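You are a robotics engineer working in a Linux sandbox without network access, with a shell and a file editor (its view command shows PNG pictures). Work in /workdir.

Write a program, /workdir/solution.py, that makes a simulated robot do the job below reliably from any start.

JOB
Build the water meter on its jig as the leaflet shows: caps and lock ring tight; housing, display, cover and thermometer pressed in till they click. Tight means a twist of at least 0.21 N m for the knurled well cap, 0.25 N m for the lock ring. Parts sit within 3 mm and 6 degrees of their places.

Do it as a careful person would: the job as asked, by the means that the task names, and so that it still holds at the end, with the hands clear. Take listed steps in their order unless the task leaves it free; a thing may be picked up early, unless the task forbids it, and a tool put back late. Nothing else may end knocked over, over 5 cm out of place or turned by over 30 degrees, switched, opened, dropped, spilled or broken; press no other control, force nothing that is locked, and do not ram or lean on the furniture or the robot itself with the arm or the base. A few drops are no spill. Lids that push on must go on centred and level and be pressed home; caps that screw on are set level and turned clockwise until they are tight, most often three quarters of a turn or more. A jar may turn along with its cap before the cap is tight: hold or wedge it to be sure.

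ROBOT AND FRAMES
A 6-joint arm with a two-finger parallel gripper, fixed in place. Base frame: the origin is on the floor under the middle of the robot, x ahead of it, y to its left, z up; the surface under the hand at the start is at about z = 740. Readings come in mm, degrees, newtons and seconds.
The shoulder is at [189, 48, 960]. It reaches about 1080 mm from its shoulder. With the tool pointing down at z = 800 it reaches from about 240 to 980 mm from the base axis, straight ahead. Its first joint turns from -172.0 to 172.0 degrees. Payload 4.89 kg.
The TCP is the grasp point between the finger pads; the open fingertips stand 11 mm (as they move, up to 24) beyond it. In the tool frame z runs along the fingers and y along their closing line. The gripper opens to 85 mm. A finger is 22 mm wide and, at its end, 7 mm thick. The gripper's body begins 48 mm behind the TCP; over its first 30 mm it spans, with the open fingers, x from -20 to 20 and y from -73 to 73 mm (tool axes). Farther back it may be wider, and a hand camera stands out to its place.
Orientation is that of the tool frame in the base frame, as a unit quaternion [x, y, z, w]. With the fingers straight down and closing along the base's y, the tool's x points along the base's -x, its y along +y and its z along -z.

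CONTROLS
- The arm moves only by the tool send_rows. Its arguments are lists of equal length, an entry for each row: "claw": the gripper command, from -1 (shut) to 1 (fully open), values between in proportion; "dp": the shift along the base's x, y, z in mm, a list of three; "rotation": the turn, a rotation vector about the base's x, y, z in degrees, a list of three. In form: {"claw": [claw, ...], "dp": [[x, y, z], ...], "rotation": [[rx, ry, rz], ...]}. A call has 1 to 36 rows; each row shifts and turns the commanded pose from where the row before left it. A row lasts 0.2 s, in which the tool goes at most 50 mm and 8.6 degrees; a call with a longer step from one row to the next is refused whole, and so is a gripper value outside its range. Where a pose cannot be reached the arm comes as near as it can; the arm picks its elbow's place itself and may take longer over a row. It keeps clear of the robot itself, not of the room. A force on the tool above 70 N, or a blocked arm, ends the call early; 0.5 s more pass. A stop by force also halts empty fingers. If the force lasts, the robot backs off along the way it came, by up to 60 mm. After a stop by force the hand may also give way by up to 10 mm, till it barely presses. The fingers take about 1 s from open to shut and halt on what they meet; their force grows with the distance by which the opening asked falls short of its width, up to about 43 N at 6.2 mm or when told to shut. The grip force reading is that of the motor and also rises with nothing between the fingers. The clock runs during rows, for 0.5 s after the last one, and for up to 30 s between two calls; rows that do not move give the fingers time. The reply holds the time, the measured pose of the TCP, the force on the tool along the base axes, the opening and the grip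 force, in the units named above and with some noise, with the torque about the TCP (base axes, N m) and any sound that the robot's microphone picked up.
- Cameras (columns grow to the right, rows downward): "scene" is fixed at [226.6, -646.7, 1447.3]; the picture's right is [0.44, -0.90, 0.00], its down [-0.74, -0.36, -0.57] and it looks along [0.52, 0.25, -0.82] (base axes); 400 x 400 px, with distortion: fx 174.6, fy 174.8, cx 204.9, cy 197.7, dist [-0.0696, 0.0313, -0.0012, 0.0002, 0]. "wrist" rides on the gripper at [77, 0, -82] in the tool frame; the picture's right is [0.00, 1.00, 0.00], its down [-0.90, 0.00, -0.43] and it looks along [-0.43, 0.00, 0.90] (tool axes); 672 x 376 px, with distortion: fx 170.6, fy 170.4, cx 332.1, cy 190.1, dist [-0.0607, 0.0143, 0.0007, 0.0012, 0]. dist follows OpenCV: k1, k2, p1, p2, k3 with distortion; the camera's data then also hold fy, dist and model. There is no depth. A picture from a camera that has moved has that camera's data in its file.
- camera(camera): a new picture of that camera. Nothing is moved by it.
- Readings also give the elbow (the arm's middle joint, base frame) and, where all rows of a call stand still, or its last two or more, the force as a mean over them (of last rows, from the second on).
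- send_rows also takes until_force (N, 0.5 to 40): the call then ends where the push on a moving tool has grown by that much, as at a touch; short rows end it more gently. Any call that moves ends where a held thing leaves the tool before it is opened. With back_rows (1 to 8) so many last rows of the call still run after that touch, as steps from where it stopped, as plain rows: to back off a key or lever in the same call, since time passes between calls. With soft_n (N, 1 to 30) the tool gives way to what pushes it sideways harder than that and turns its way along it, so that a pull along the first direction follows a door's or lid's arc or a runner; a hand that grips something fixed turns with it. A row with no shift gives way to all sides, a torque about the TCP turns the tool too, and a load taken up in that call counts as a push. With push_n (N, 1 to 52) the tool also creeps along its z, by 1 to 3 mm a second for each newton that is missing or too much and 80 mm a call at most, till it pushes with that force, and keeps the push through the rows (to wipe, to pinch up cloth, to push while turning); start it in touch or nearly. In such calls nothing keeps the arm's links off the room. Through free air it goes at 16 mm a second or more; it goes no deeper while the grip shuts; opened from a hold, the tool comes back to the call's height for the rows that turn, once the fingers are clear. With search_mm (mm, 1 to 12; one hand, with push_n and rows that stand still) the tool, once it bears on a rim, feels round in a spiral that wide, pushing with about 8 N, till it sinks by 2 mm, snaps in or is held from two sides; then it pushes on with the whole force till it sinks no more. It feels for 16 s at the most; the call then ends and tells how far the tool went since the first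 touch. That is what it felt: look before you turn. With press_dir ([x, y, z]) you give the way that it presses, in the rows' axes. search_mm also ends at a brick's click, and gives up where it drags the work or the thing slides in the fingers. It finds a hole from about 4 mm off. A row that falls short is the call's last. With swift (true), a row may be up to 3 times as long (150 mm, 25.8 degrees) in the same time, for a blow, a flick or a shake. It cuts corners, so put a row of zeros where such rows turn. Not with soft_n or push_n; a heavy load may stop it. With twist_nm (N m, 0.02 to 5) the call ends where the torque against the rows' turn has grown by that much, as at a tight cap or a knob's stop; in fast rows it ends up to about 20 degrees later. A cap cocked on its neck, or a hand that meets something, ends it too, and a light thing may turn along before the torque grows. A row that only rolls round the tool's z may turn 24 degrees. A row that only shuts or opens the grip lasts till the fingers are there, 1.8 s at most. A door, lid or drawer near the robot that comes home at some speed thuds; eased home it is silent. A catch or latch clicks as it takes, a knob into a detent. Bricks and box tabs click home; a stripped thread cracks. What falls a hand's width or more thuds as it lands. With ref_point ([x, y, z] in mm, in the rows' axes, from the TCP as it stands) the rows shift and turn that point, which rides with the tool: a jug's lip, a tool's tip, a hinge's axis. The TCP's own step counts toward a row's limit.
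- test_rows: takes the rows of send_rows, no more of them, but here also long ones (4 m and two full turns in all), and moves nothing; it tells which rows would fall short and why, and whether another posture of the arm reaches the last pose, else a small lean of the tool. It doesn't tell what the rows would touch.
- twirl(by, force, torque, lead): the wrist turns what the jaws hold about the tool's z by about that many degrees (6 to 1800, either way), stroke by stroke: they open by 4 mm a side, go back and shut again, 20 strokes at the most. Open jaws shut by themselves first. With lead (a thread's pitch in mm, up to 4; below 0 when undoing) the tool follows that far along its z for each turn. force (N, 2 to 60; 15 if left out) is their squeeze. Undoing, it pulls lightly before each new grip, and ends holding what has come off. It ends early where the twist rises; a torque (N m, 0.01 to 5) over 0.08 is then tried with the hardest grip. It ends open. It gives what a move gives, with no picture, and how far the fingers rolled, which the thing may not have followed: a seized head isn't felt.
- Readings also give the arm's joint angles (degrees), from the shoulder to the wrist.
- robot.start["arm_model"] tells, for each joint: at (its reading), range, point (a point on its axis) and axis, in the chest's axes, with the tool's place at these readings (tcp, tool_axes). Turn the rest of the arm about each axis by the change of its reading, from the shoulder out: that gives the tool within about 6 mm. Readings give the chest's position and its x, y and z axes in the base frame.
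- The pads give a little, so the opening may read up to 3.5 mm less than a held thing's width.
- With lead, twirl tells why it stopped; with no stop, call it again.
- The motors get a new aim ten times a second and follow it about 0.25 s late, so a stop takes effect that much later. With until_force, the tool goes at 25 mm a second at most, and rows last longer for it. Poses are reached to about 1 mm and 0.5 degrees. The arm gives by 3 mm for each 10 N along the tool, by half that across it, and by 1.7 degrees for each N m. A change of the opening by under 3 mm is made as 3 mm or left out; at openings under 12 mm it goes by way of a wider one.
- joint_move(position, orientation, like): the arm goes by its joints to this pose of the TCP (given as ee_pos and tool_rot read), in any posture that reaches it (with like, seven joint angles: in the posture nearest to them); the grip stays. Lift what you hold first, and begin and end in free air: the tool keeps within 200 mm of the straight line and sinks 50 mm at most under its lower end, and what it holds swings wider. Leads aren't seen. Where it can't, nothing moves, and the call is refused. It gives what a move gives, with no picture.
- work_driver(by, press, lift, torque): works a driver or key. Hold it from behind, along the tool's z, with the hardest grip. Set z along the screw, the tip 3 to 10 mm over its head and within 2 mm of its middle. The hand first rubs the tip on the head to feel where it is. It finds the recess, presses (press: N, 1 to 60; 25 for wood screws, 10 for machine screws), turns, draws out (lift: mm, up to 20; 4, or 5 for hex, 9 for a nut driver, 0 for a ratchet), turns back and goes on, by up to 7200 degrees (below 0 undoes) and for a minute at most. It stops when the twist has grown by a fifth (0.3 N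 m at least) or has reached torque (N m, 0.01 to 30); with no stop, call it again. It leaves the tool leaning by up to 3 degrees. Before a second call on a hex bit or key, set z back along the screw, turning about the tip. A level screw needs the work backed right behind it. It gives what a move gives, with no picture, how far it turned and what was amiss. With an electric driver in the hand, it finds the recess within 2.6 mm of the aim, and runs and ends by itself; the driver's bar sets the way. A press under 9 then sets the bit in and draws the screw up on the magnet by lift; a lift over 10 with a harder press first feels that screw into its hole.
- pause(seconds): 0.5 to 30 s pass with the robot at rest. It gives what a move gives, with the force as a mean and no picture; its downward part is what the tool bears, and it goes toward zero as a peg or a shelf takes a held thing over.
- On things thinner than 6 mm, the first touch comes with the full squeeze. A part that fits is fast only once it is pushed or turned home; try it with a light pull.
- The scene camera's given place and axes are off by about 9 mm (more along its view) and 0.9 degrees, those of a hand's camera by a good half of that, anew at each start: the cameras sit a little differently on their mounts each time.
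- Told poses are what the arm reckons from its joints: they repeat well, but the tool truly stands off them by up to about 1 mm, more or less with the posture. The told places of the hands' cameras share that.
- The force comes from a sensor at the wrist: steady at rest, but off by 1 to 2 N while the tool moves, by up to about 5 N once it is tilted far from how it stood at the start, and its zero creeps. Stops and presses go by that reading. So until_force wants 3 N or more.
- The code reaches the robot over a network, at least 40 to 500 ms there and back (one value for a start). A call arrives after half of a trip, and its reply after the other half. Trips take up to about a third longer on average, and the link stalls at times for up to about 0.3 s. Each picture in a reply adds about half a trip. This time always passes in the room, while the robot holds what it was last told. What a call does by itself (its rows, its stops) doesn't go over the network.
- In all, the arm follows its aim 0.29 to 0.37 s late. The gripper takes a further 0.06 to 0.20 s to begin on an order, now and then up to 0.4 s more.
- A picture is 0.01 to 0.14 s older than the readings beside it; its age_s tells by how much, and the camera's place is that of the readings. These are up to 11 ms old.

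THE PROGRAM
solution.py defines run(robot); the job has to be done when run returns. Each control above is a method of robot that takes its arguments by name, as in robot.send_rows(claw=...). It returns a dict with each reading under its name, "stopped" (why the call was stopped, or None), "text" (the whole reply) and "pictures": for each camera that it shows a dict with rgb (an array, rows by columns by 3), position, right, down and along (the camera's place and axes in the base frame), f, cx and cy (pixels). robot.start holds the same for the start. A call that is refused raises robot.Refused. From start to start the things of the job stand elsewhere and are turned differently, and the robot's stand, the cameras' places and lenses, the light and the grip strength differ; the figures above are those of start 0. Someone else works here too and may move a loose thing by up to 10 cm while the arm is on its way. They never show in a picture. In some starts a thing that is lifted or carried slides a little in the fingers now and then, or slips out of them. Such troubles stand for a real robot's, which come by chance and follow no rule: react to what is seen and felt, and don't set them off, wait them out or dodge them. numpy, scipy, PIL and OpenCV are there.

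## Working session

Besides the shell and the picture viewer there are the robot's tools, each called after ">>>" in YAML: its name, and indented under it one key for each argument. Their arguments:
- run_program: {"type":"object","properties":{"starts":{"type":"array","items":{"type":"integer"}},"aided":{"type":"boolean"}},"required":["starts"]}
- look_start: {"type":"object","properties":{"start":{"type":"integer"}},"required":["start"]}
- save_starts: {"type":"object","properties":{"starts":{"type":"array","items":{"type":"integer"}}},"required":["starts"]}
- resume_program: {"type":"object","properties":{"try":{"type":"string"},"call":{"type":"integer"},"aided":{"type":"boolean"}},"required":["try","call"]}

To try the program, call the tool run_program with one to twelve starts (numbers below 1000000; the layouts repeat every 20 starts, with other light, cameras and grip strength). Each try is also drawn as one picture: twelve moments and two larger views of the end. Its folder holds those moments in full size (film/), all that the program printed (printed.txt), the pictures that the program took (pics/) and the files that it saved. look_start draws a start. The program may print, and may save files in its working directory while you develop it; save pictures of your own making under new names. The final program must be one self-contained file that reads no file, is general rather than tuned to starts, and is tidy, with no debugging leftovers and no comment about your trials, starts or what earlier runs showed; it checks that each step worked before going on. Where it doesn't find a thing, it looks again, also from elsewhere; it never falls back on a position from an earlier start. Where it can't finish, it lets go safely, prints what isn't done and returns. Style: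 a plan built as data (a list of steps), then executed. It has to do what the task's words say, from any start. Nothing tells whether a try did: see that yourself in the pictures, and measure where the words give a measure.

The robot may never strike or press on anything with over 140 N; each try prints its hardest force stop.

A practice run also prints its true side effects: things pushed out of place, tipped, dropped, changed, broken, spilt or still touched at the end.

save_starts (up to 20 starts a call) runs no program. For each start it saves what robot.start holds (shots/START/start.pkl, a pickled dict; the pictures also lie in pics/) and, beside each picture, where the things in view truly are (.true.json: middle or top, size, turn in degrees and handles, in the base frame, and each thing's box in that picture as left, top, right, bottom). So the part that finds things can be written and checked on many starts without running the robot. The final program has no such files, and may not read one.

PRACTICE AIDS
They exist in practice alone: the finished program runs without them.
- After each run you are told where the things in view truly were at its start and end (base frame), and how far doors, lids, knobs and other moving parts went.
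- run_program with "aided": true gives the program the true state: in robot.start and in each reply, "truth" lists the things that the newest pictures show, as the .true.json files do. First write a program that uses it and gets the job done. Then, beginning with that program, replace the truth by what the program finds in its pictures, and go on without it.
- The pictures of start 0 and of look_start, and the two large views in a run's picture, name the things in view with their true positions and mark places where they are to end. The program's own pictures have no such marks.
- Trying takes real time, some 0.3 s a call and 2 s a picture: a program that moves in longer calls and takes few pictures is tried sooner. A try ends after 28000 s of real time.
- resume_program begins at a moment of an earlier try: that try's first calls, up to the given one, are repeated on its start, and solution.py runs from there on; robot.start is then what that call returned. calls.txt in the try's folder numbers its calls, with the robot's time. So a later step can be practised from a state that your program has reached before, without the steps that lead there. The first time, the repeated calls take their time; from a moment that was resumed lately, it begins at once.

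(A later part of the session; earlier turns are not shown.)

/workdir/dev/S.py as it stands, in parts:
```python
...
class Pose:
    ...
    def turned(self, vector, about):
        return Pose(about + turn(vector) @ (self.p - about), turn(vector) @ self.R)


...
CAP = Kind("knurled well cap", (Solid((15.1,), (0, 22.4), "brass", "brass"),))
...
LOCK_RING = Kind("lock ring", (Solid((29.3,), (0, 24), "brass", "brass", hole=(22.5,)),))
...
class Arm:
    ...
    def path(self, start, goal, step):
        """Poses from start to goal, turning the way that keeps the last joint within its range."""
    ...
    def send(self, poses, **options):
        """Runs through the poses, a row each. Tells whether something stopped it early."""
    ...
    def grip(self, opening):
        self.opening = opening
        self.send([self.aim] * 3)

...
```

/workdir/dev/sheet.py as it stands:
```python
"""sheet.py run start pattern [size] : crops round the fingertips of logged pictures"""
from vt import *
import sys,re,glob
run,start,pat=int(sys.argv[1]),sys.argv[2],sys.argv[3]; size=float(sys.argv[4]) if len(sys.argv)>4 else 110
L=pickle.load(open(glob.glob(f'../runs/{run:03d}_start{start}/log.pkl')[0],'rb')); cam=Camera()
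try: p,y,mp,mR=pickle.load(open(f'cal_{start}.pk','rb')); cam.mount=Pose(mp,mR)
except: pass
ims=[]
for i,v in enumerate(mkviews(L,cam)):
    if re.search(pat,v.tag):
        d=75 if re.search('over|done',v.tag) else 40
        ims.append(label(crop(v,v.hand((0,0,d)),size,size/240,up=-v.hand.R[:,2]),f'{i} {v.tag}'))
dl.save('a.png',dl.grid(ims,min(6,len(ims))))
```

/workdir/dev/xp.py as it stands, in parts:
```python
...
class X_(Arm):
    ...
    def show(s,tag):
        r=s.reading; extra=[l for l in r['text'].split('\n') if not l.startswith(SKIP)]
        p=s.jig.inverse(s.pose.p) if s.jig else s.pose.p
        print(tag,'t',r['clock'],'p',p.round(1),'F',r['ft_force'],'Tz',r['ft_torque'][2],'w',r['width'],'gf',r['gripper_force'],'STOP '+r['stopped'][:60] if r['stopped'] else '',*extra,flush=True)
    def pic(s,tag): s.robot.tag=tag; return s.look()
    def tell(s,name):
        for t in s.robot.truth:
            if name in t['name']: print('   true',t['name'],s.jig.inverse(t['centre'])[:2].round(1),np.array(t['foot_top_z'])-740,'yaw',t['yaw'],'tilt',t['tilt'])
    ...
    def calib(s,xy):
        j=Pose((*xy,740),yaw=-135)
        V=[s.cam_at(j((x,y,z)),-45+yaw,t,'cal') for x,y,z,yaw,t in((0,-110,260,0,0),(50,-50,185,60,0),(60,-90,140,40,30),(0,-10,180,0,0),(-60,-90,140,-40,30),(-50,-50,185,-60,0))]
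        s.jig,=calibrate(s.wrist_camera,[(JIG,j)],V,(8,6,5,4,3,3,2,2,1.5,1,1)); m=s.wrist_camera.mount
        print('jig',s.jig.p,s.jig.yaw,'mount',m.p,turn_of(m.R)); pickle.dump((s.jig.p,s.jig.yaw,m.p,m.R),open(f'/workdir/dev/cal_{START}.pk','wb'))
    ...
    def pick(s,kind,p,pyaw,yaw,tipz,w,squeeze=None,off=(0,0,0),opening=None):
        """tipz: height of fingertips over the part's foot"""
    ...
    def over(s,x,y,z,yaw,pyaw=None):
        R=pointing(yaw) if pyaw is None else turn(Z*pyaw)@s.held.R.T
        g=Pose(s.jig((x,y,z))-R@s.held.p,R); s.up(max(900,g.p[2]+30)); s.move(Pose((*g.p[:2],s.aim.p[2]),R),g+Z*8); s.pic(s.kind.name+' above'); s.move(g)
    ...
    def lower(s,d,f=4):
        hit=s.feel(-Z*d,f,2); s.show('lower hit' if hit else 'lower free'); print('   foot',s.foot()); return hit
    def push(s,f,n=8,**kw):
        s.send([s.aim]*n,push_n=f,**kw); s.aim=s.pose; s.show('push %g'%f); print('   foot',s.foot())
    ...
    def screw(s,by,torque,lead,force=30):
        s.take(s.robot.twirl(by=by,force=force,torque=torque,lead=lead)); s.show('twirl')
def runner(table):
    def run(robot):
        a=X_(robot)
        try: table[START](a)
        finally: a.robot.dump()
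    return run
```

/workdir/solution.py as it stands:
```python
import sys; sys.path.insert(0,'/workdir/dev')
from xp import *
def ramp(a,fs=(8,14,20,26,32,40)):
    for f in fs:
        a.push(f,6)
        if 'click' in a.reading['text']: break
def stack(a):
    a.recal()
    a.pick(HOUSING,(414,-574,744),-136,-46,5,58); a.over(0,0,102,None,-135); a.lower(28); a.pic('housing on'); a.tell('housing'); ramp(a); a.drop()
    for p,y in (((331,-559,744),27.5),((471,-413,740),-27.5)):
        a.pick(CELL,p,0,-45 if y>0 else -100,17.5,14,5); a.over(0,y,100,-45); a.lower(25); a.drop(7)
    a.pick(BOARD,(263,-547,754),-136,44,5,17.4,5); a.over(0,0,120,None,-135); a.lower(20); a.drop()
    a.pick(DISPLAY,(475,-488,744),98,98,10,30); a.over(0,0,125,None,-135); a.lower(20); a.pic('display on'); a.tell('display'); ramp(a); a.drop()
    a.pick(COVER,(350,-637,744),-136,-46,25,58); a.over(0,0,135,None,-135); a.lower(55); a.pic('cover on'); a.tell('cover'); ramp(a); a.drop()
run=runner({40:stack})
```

>>> resume_program:
  try: "runs/012_start40"
  call: 136
  aided: true

```text
start 40: the program ran to its end; ended at 479 s after 117 calls; force stops 0; side effects: none; picture: runs/013_start40/film.png
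truly, at the start (base frame, mm): mesh strainer middle [765.0, -237.0, 763.0], turned 34.0 degrees; non-return cartridge middle [814.0, -144.0, 763.0], turned -62.0 degrees; measuring chamber middle [698.0, -52.0, 763.0], turned -89.0 degrees; impeller middle [800.0, -98.0, 771.0], turned -8.0 degrees; drive magnet middle [340.0, -431.0, 748.0], turned -34.0 degrees; bowl seal middle [782.0, -1.0, 752.0], turned -138.0 degrees; sealing bell middle [900.0, -139.0, 759.0], turned 39.0 degrees; shield ring middle [342.0, -505.0, 750.0], turned 55.0 degrees; lithium cell middle [331.0, -559.0, 757.0], turned 44.0 degrees; lithium cell middle [471.0, -413.0, 753.0], turned 48.0 degrees; meter circuit board middle [263.0, -547.0, 759.0], turned -136.0 degrees; knurled well cap middle [865.0, -72.0, 755.0], turned -118.0 degrees; knurled well cap middle [792.0, -203.0, 755.0], turned 45.0 degrees; lock ring middle [648.0, -121.0, 756.0], turned -138.0 degrees; head housing middle [414.0, -574.0, 763.0], turned -136.0 degrees; display block middle [475.0, -488.0, 752.0], turned 98.0 degrees
truly, at the end (base frame, mm): mesh strainer middle [765.0, -237.0, 763.0], turned 34.0 degrees; non-return cartridge middle [814.0, -144.0, 763.0], turned -62.0 degrees; knurled well cap middle [866.0, -72.0, 755.0], turned -118.0 degrees; knurled well cap middle [792.0, -203.0, 755.0], turned 45.0 degrees; lock ring middle [633.0, -371.0, 806.0], turned -149.0 degrees; head housing middle [633.0, -371.0, 839.0], turned -135.0 degrees; display block middle [633.0, -371.0, 862.0], turned -135.0 degrees; head cover middle [633.0, -371.0, 856.0], turned -135.0 degrees; plug-in thermometer middle [362.0, -383.0, 751.0], turned -26.0 degrees; meter body jig middle [633.0, -371.0, 771.0],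 turned -135.0 degrees; water meter leaflet middle [872.0, -430.0, 873.0], turned -135.0 degrees; wet parts tray middle [771.0, -124.0, 745.0], turned -138.0 degrees; head parts tray middle [359.0, -538.0, 748.0], turned -136.0 degrees
-0.01 w 29.9 gf 41.9 STOP stopped in row 5: the force on the tool changed by as much a
   foot [  0.4   0.2 121.1]
   true display block [0.5 0.4] [121. 139.] yaw -135.0 tilt 0
push 8 t 426.5 p [ -0.1   0.2 154.3] F [0.3, 0.6, 6.7] Tz -0.02 w 29.9 gf 41.1  mean force: [-0.04, 0.69, 5.94]
   foot [  0.6   0.3 120.3]
push 14 t 428.4 p [ -0.5   0.4 153.7] F [-1.1, 1.4, 12.6] Tz -0.01 w 29.9 gf 41.4  mean force: [-1.01, 1.63, 12.04]
   foot [  0.2   0.6 119.7]
push 20 t 430.4 p [ -0.3   0.3 152. ] F [-2.1, 2.6, 19.4] Tz -0.01 w 29.9 gf 41.4  mean force: [-1.99, 2.58, 18.03]
   foot [  0.4   0.4 118. ]
push 26 t 432.4 p [ -0.2   0.6 147.7] F [-3.5, 3.5, 26.3] Tz -0.02 w 29.9 gf 42.0  mean force: [-2.97, 2.98, 22.19] heard: snap
   foot [  0.5   0.6 113.7]
push 32 t 434.4 p [ -0.1   0.8 147.6] F [-4.8, 4.5, 32.4] Tz -0.03 w 29.9 gf 41.9  mean force: [-4.53, 4.32, 31.09]
   foot [  0.6   0.8 113.6]
push 40 t 436.4 p [  0.    0.9 147.5] F [-6.4, 6.0, 40.6] Tz -0.02 w 29.9 gf 41.5  mean force: [-5.82, 5.59, 38.66]
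   foot [  0.7   1.  113.5]
   true display block [0.5 0.4] [114. 131.] yaw -135.0 tilt 0
head cover fit [ 0.4   1.27 -0.  ] 0.1 0.57
head cover shut t 450.5 p [387.6 -12.6  48.7] F [0.3, -0.1, 1.1] Tz -0.01 w 58.0 gf 40.5  mean force: [0.24, 0.08, 1.01]
   inhand [-0.15  0.02 44.5 ] -> [ 0.04  0.22 44.92] [ 0.12 -0.2  -0.28] 0.62 w 58.0
lower hit t 463.0 p [  0.6   0.6 142.5] F [0.1, 0.0, 1.6] Tz 0.0 w 58.0 gf 40.3 STOP stopped in row 21: the force on the tool changed by as much 
   foot [ 0.3  0.7 97.8]
   true head cover [0.5 0.4] [ 97. 138.] yaw -135.0 tilt 0
push 8 t 465.1 p [  0.7   0.6 142.4] F [-1.0, 0.9, 7.1] Tz -0.01 w 58.0 gf 40.2  mean force: [-0.75, 0.75, 6.48]
   foot [ 0.5  0.7 97.7]
push 14 t 467.1 p [  0.9   0.8 142.3] F [-1.8, 2.0, 13.2] Tz -0.01 w 58.0 gf 40.6  mean force: [-1.7, 1.69, 12.3]
   foot [ 0.7  0.8 97.6]
push 20 t 469.2 p [  0.8   0.9 142.2] F [-2.9, 2.9, 19.6] Tz -0.01 w 58.0 gf 40.6  mean force: [-2.8, 2.41, 18.54]
   foot [ 0.6  0.9 97.5]
push 26 t 471.2 p [  1.    0.3 141.1] F [-5.8, 2.8, 23.7] Tz -0.01 w 58.0 gf 40.1  mean force: [-4.95, 2.43, 23.79] heard: snap
   foot [ 0.8  0.3 96.4]
push 32 t 473.2 p [  1.    0.4 141.1] F [-8.1, 7.0, 32.4] Tz -0.02 w 58.0 gf 40.6  mean force: [-7.58, 6.32, 30.71]
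   foot [ 0.9  0.4 96.4]
push 40 t 475.2 p [  1.    0.4 140.7] F [-5.6, 6.2, 38.3] Tz -0.01 w 58.0 gf 41.7  mean force: [-7.08, 6.6, 37.8]
   foot [ 0.7  0.8 96. ]
   true head cover [0.5 0.4] [ 96. 136.] yaw -135.0 tilt 0
```

```bash
cd /workdir/dev; head -44 ../runs/013_start40/printed.txt | cut -c1-190 | sed 's/stopped in row.*much//; s/mean force: \[[^]]*\]//'; python sheet.py 13 40 'held|above| on|done' 130; tail -40 ../runs/013_start40/calls.txt | tr '\n' ';'
```

```text
head housing fit [ 0.8   1.26 -0.  ] 0.1 0.57
head housing shut t 308.2 p [297.1 -10.9  29.1] F [0.1, 0.6, 2.9] Tz -0.04 w 58.0 gf 40.0  
   inhand [ 0.54 -0.32 24.9 ] -> [ 0.16  0.32 25.24] [0.08 0.03 0.36] 0.68 w 58.0
lower hit t 318.8 p [  0.6   0.4 106.6] F [0.4, -0.3, 0.6] Tz 0.01 w 58.0 gf 40.8 STOP  
   foot [ 0.6  0.1 81.5]
   true head housing [0.5 0.4] [ 81. 120.] yaw -135.0 tilt 0
push 8 t 320.9 p [  0.7   0.6 106.4] F [-1.0, 0.8, 6.8] Tz -0.01 w 58.0 gf 41.2  
   foot [ 0.7  0.3 81.3]
push 14 t 322.9 p [  0.7   0.8 106.2] F [-2.8, 2.3, 14.9] Tz -0.01 w 58.0 gf 40.5  
   foot [ 0.7  0.6 81.1]
push 20 t 324.9 p [  1.    0.  105.4] F [-7.1, 3.1, 19.6] Tz -0.01 w 58.0 gf 40.7   heard: snap
   foot [ 1.  -0.3 80.3]
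push 26 t 326.9 p [  1.    0.  105.4] F [-7.9, 4.1, 25.5] Tz -0.01 w 58.0 gf 40.6  
   foot [ 1.  -0.3 80.3]
push 32 t 328.9 p [  1.    0.  105.4] F [-9.3, 5.4, 31.9] Tz -0.02 w 58.0 gf 40.3  
   foot [ 1.1 -0.2 80.3]
push 40 t 330.8 p [  0.9   0.5 103.9] F [-10.7, 6.4, 38.4] Tz -0.05 w 58.0 gf 40.9  
   foot [ 0.9  0.4 78.8]
   true head housing [0.5 0.4] [ 80. 118.] yaw -135.0 tilt 0
lithium cell fit [-0.15  1.04 -0.  ] -0.0 0.64
lithium cell shut t 344.0 p [346.1 -81.4  46.6] F [0.5, 0.3, 0.4] Tz -0.01 w 14.5 gf 24.6  
   inhand [-0.18 -0.4  42.4 ] -> [-0.93 -0.08 42.41] [-0.   -2.69 -0.01] 0.66 w 14.5
lower hit t 354.3 p [  0.3  27.1 126.6] F [0.7, -0.5, 0.7] Tz -0.01 w 14.5 gf 24.7 STOP  
   foot [ 0.6 27.5 84.2]
   true lithium cell [ 0.5 27.3] [ 84. 109.] yaw 44.0 tilt 0
   true lithium cell [144.7 -84.5] [ 0. 25.] yaw 48.0 tilt 0
lithium cell fit [0.7  1.49 0.  ] -0.0 0.52
lithium cell shut t 366.3 p [142.8 -85.6  42.8] F [0.7, 0.0, -0.3] Tz 0.0 w 14.5 gf 26.1  
   inhand [-0.74  0.16 42.6 ] -> [-1.82  0.25 42.6 ] [-0.05 -2.81 -0.04] 0.57 w 14.5
lower hit t 376.0 p [  0.7 -28.4 126.9] F [0.1, 0.1, 0.1] Tz -0.02 w 14.5 gf 27.0 STOP  
   foot [  0.6 -27.1  84.3]
   true lithium cell [ 0.5 27.3] [ 84. 109.] yaw 44.0 tilt 0
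   true lithium cell [  0.5 -26.4] [ 84. 109.] yaw 102.0 tilt 0
meter circuit board fit [-0.36  0.88 -0.  ] 0.1 0.73
meter circuit board shut t 388.9 p [ 386.  -138.2   43.9] F [0.4, 0.4, 0.0] Tz -0.02 w 16.8 gf 24.2  
   inhand [ 0.14 -0.39 29.7 ] -> [ 1.02  0.3  29.88] [-0.07 -0.67  0.04] 0.63 w 16.8
lower hit t 398.8 p [ -0.5   0.1 141.4] F [0.5, -0.2, 0.7] Tz -0.01 w 16.8 gf 23.3 STOP  a
   foot [  0.4   0.2 111.6]
   true meter circuit board [0.5 0.4] [111. 122.] yaw -135.0 tilt 0
display block fit [0.09 0.42 0.  ] 0.5 0.87
display block shut t 410.9 p [195.4 -28.5  38.2] F [0.4, -0.1, 0.3] Tz -0.01 w 29.9 gf 42.1  
   inhand [-0.91 -0.37 34.  ] -> [-0.45  0.19 33.96] [0.14 0.11 0.19] 0.59 w 29.9
lower hit t 424.3 p [ -0.3   0.1 155.1] F [0.9, 0.3, 1.4] Tz -0.01 w 29.9 gf 41.9 STOP  a
   foot [  0.4   0.2 121.1]
214 412.7 s send_rows;215 412.8 s camera;216 414.1 s send_rows;217 421.3 s send_rows;218 421.4 s camera;219 422.7 s send_rows;220 424.3 s send_rows;221 424.4 s camera;222 426.5 s send_rows;223 428.4 s send_rows;224 430.4 s send_rows;225 432.4 s send_rows;226 434.4 s send_rows;227 436.4 s send_rows;228 438.8 s send_rows;229 440.2 s send_rows;230 440.3 s camera;231 441.5 s send_rows;232 445.3 s send_rows;233 445.4 s camera;234 446.7 s send_rows;235 448.5 s send_rows;236 450.5 s send_rows;237 452.1 s send_rows;238 452.2 s camera;239 453.7 s send_rows;240 456.8 s send_rows;241 456.9 s camera;242 458.2 s send_rows;243 463.0 s send_rows;244 463.1 s camera;245 465.1 s send_rows;246 467.1 s send_rows;247 469.2 s send_rows;248 471.2 s send_rows;249 473.2 s send_rows;250 475.2 s send_rows;251 477.8 s send_rows;252 479.2 s send_rows;253 479.3 s camera;
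```

View /workdir/dev/a.png

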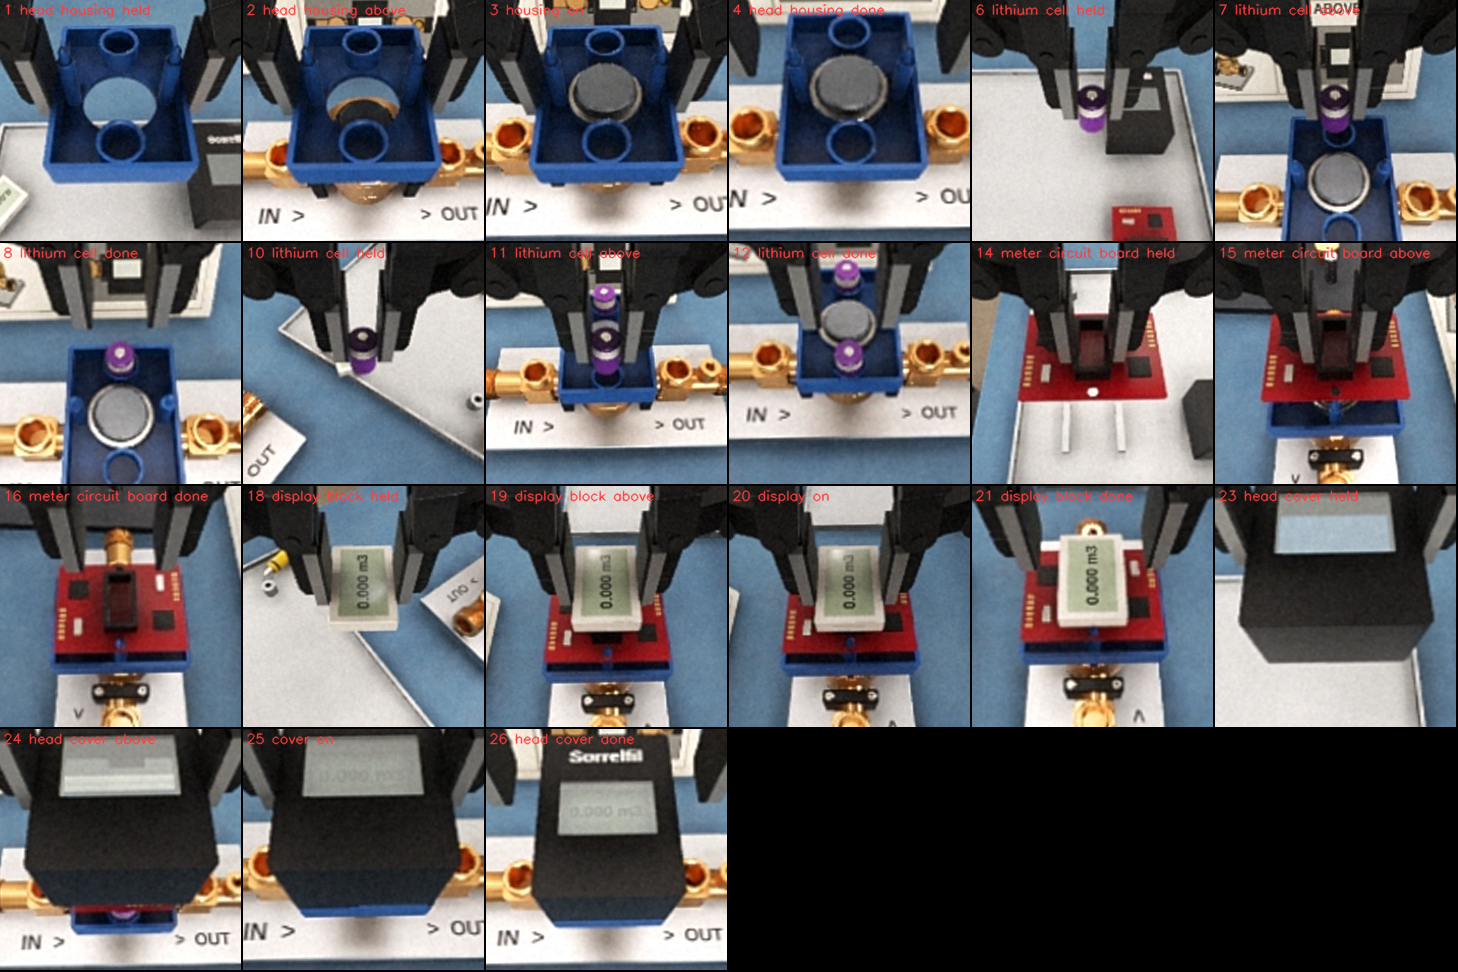

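```bash
cd /workdir/dev
cat > e6.py <<'E'
import sys; sys.path.insert(0,'/workdir/dev')
from xp import *
def curve(a,name):
    a.grip(0); out=[]
    for k in range(40):
        a.send([a.aim.turned(-Z*2.5,a.aim.p)]*3); out.append(a.reading['ft_torque'][2])
        if 'heard' in a.reading['text']: a.show('  sound')
        if k%8==7: a.pic('c'); a.tell(name); print(out[-8:])
        if out[-1]>1.5: break
    print(out)
def cap(a):
    a.calib((633.4,-370.4))
    a.pick(CAP,(792,-203,744),0,-45,13,30.5); a.over(-56,2,60,-45); a.lower(15); a.pic('cap on'); a.tell('cap'); a.push(6,12,soft_n=1); a.pic('cap on'); a.tell('cap')
    a.screw(1400,.33,2); a.pic('cap'); a.tell('cap'); curve(a,'cap')
def own(a):
    a.calib((633.4,-370.4))
    a.pick(LOCK_RING,(648,-121,744),0,100,12,58.6) if 0 else a.pick(CAP,(792,-203,744),0,45,13,30.5)
    a.over(-56+1.5,0,60,75); a.lower(15); a.pic('cap on'); a.tell('cap')
    for k in range(6):
        start=a.aim; rows=[start.turned(-Z*15*i,start.p)-Z*(2*15*i/360) for i in range(1,17)]
        stop=a.send(rows,twist_nm=.2); a.show('stroke'); print(a.reading['joint angles'][6]); a.pic('c'); a.tell('cap')
        if stop: break
        a.grip(39); start=a.aim; a.send([start.turned(Z*24*i,start.p) for i in range(1,11)]); a.grip(0)
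    curve(a,'cap')
run=runner({20:cap,60:own})
E
cp e6.py ../solution.py
```

```text
(no output)
```

>>> run_program:
  starts: [20,60]
  aided: true

```text
start 20: the program crashed; ended at 29 s after 19 calls; force stops 0; side effects: none; picture: runs/014_start20/film.png
truly, at the start (base frame, mm): mesh strainer middle [765.0, -236.0, 763.0], turned 34.0 degrees; non-return cartridge middle [814.0, -143.0, 763.0], turned -62.0 degrees; measuring chamber middle [698.0, -52.0, 763.0], turned -89.0 degrees; impeller middle [800.0, -98.0, 771.0], turned -8.0 degrees; drive magnet middle [340.0, -431.0, 748.0], turned -34.0 degrees; bowl seal middle [782.0, -1.0, 752.0], turned -138.0 degrees; sealing bell middle [900.0, -139.0, 759.0], turned 39.0 degrees; shield ring middle [342.0, -505.0, 750.0], turned 55.0 degrees; lithium cell middle [331.0, -559.0, 757.0], turned 44.0 degrees; lithium cell middle [471.0, -413.0, 753.0], turned 48.0 degrees; meter circuit board middle [263.0, -547.0, 759.0], turned -136.0 degrees; knurled well cap middle [865.0, -72.0, 755.0], turned -118.0 degrees; knurled well cap middle [792.0, -202.0, 755.0], turned 45.0 degrees; lock ring middle [648.0, -121.0, 756.0], turned -138.0 degrees; head housing middle [415.0, -574.0, 763.0], turned -136.0 degrees; display block middle [475.0, -488.0, 752.0], turned 98.0 degrees
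truly, at the end (base frame, mm): mesh strainer middle [765.0, -236.0, 763.0], turned 34.0 degrees; non-return cartridge middle [814.0, -143.0, 763.0], turned -62.0 degrees; measuring chamber middle [698.0, -52.0, 763.0], turned -89.0 degrees; impeller middle [800.0, -98.0, 771.0], turned -8.0 degrees; bowl seal middle [782.0, -1.0, 752.0], turned -138.0 degrees; sealing bell middle [900.0, -139.0, 759.0], turned 39.0 degrees; shield ring middle [342.0, -505.0, 750.0], turned 55.0 degrees; lithium cell middle [471.0, -413.0, 753.0], turned 48.0 degrees; meter circuit board middle [263.0, -547.0, 759.0], turned -136.0 degrees; knurled well cap middle [865.0, -72.0, 755.0], turned -118.0 degrees; knurled well cap middle [784.0, -211.0, 755.0], turned 43.0 degrees; lock ring middle [648.0, -121.0, 756.0], turned -138.0 degrees; head housing middle [415.0, -574.0, 763.0], turned -136.0 degrees; display block middle [475.0, -488.0, 752.0], turned 98.0 degrees; head cover middle [350.0, -637.0, 764.0], turned -136.0 degrees; plug-in thermometer middle [360.0, -382.0, 751.0], turned -32.0 degrees
jig [ 631.57 -370.56  739.58] -135.0806356590818 mount [-0.    0.85  0.25] [ 0.22 -0.16 -0.07]
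knurled well cap fit [-1.61  1.19 -0.  ] -0.0 0.71
knurled well cap shut t 27.2 p [-232.2   -6.8   41.4] F [0.7, 0.3, 1.0] Tz 0.01 w 30.8 gf 53.5  mean force: [0.53, 0.44, 0.75]
Traceback (most recent call last):
  File "/workdir/dev/xp.py", line 68, in run
    try: table[START](a)
         ~~~~~~~~~~~~^^^
  File "solution.py", line 13, in cap
    a.pick(CAP,(792,-203,744),0,-45,13,30.5); a.over(-56,2,60,-45); a.lower(15); a.pic('cap on'); a.tell('cap'); a.push(6,12,soft_n=1); a.pic('cap on'); a.tell('cap')
    ~~~~~~^^^^^^^^^^^^^^^^^^^^^^^^^^^^^^^^^^
  File "/workdir/dev/xp.py", line 48, in pick
    s.grip(0 if squeeze is None else w-squeeze); s.show(kind.name+' shut'); s.held=s.pose.inverse@pose; s.kind=kind; s.up(); s.inhand()
                                                                                                                     ~~~~^^
  File "/workdir/dev/xp.py", line 39, in up
    def up(s,z=900): s.move(Pose((*s.aim.p[:2],max(z,s.aim.p[2])),s.aim.R))
                     ~~~~~~^^^^^^^^^^^^^^^^^^^^^^^^^^^^^^^^^^^^^^^^^^^^^^^^
  File "/workdir/dev/S.py", line 642, in move
    raise Trouble(f"the arm did not get there ({self.reading['stopped'] or 'out of reach'})")
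S.Trouble: the arm did not get there (stopped in row 4: the held thing left the tool; the commanded pose is now the measured one)

start 60: the program ran to its end; ended at 161 s after 94 calls; force stops 0; side effects: wm cap1 is still touched; picture: runs/014_start60/film.png
truly, at the start (base frame, mm): mesh strainer middle [765.0, -236.0, 763.0], turned 34.0 degrees; non-return cartridge middle [814.0, -143.0, 763.0], turned -62.0 degrees; measuring chamber middle [698.0, -52.0, 763.0], turned -89.0 degrees; impeller middle [800.0, -98.0, 771.0], turned -8.0 degrees; drive magnet middle [340.0, -431.0, 748.0], turned -34.0 degrees; bowl seal middle [782.0, -1.0, 752.0], turned -138.0 degrees; sealing bell middle [900.0, -139.0, 759.0], turned 39.0 degrees; shield ring middle [342.0, -505.0, 750.0], turned 55.0 degrees; lithium cell middle [331.0, -559.0, 757.0], turned 44.0 degrees; lithium cell middle [471.0, -413.0, 753.0], turned 48.0 degrees; meter circuit board middle [263.0, -547.0, 759.0], turned -136.0 degrees; knurled well cap middle [865.0, -72.0, 755.0], turned -118.0 degrees; knurled well cap middle [792.0, -202.0, 755.0], turned 45.0 degrees; lock ring middle [648.0, -121.0, 756.0], turned -138.0 degrees; head housing middle [415.0, -574.0, 763.0], turned -136.0 degrees; display block middle [475.0, -488.0, 752.0], turned 98.0 degrees
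truly, at the end (base frame, mm): mesh strainer middle [765.0, -236.0, 763.0], turned 34.0 degrees; shield ring middle [342.0, -505.0, 750.0], turned 55.0 degrees; meter circuit board middle [263.0, -547.0, 759.0], turned -136.0 degrees; knurled well cap middle [673.0, -332.0, 796.0], turned 75.0 degrees; lock ring middle [648.0, -121.0, 756.0], turned -138.0 degrees; head housing middle [415.0, -574.0, 763.0], turned -136.0 degrees; display block middle [475.0, -488.0, 752.0], turned 98.0 degrees; head cover middle [350.0, -637.0, 764.0], turned -136.0 degrees; plug-in thermometer middle [360.0, -382.0, 751.0], turned -32.0 degrees; meter body jig middle [633.0, -371.0, 771.0], turned -135.0 degrees; water meter leaflet middle [872.0, -430.0, 873.0], turned -135.0 degrees; wet parts tray middle [771.0, -123.0, 745.0], turned -138.0 degrees; head parts tray middle [359.0, -538.0, 748.0], turned -136.0 degrees
n the tool changed by as much a
   foot [-55.4   0.2  50.4]
   true knurled well cap [-374.8  -47.3] [ 4. 26.] yaw -118.0 tilt 0
   true knurled well cap [-55.2   0.8] [51. 73.] yaw 75.0 tilt 0
stroke t 48.4 p [-55.5  -0.1  86.8] F [2.9, 2.3, 0.6] Tz 0.06 w 30.9 gf 62.9 
125.6
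   true knurled well cap [-374.8  -47.3] [ 4. 26.] yaw -118.0 tilt 0
   true knurled well cap [-55.2   0.8] [49. 72.] yaw -165.0 tilt 0
stroke t 60.0 p [-56.2   0.5  85.5] F [2.1, 1.6, 2.3] Tz 0.04 w 30.9 gf 62.9 
125.5
   true knurled well cap [-374.8  -47.3] [ 4. 26.] yaw -118.0 tilt 0
   true knurled well cap [-55.2   0.8] [48. 71.] yaw -45.0 tilt 0
stroke t 71.5 p [-55.9   0.4  84. ] F [1.5, 2.2, 1.3] Tz 0.02 w 30.9 gf 62.9 
125.6
   true knurled well cap [-374.8  -47.3] [ 4. 26.] yaw -118.0 tilt 0
   true knurled well cap [-55.2   0.8] [47. 70.] yaw 74.0 tilt 0
stroke t 83.7 p [-56.1   0.4  82.4] F [2.3, 1.7, 2.3] Tz 0.04 w 30.9 gf 63.4 
125.7
   true knurled well cap [-374.8  -47.3] [ 4. 26.] yaw -118.0 tilt 0
   true knurled well cap [-55.2   0.8] [46. 68.] yaw -166.0 tilt 0
stroke t 93.6 p [-55.4  -0.4  81.4] F [0.7, 0.4, 0.6] Tz -0.23 w 30.9 gf 63.0 STOP stopped in row 10: the torque grew by the amount asked; the 
-4.4
   true knurled well cap [-374.8  -47.3] [ 4. 26.] yaw -118.0 tilt 0
   true knurled well cap [-55.2   0.8] [45. 68.] yaw 85.0 tilt 0
   true knurled well cap [-374.8  -47.3] [ 4. 26.] yaw -118.0 tilt 0
   true knurled well cap [-55.2   0.8] [45. 68.] yaw 75.0 tilt 0
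[0.27, 0.3, 0.29, 0.31, 0.4, 0.34, 0.36, 0.4]
   true knurled well cap [-374.8  -47.3] [ 4. 26.] yaw -118.0 tilt 0
   true knurled well cap [-55.2   0.8] [45. 68.] yaw 75.0 tilt 0
[0.26, 0.4, 0.48, 0.58, 0.59, 0.57, 0.58, 0.56]
   true knurled well cap [-374.8  -47.3] [ 4. 26.] yaw -118.0 tilt 0
   true knurled well cap [-55.2   0.8] [45. 68.] yaw 75.0 tilt 0
[0.52, 0.43, 0.36, 0.3, 0.18, 0.27, 0.42, 0.64]
   true knurled well cap [-374.8  -47.3] [ 4. 26.] yaw -118.0 tilt 0
   true knurled well cap [-55.2   0.8] [45. 68.] yaw 75.0 tilt 0
[0.84, 0.74, 0.61, 0.53, 0.44, 0.35, 0.26, 0.21]
   true knurled well cap [-374.8  -47.3] [ 4. 26.] yaw -118.0 tilt 0
   true knurled well cap [-55.2   0.8] [45. 68.] yaw 75.0 tilt 0
[0.15, 0.41, 0.62, 0.72, 0.68, 0.59, 0.57, 0.49]
[0.27, 0.3, 0.29, 0.31, 0.4, 0.34, 0.36, 0.4, 0.26, 0.4, 0.48, 0.58, 0.59, 0.57, 0.58, 0.56, 0.52, 0.43, 0.36, 0.3, 0.18, 0.27, 0.42, 0.64, 0.84, 0.74, 0.61, 0.53, 0.44, 0.35, 0.26, 0.21, 0.15, 0.41, 0.62, 0.72, 0.68, 0.59, 0.57, 0.49]
```

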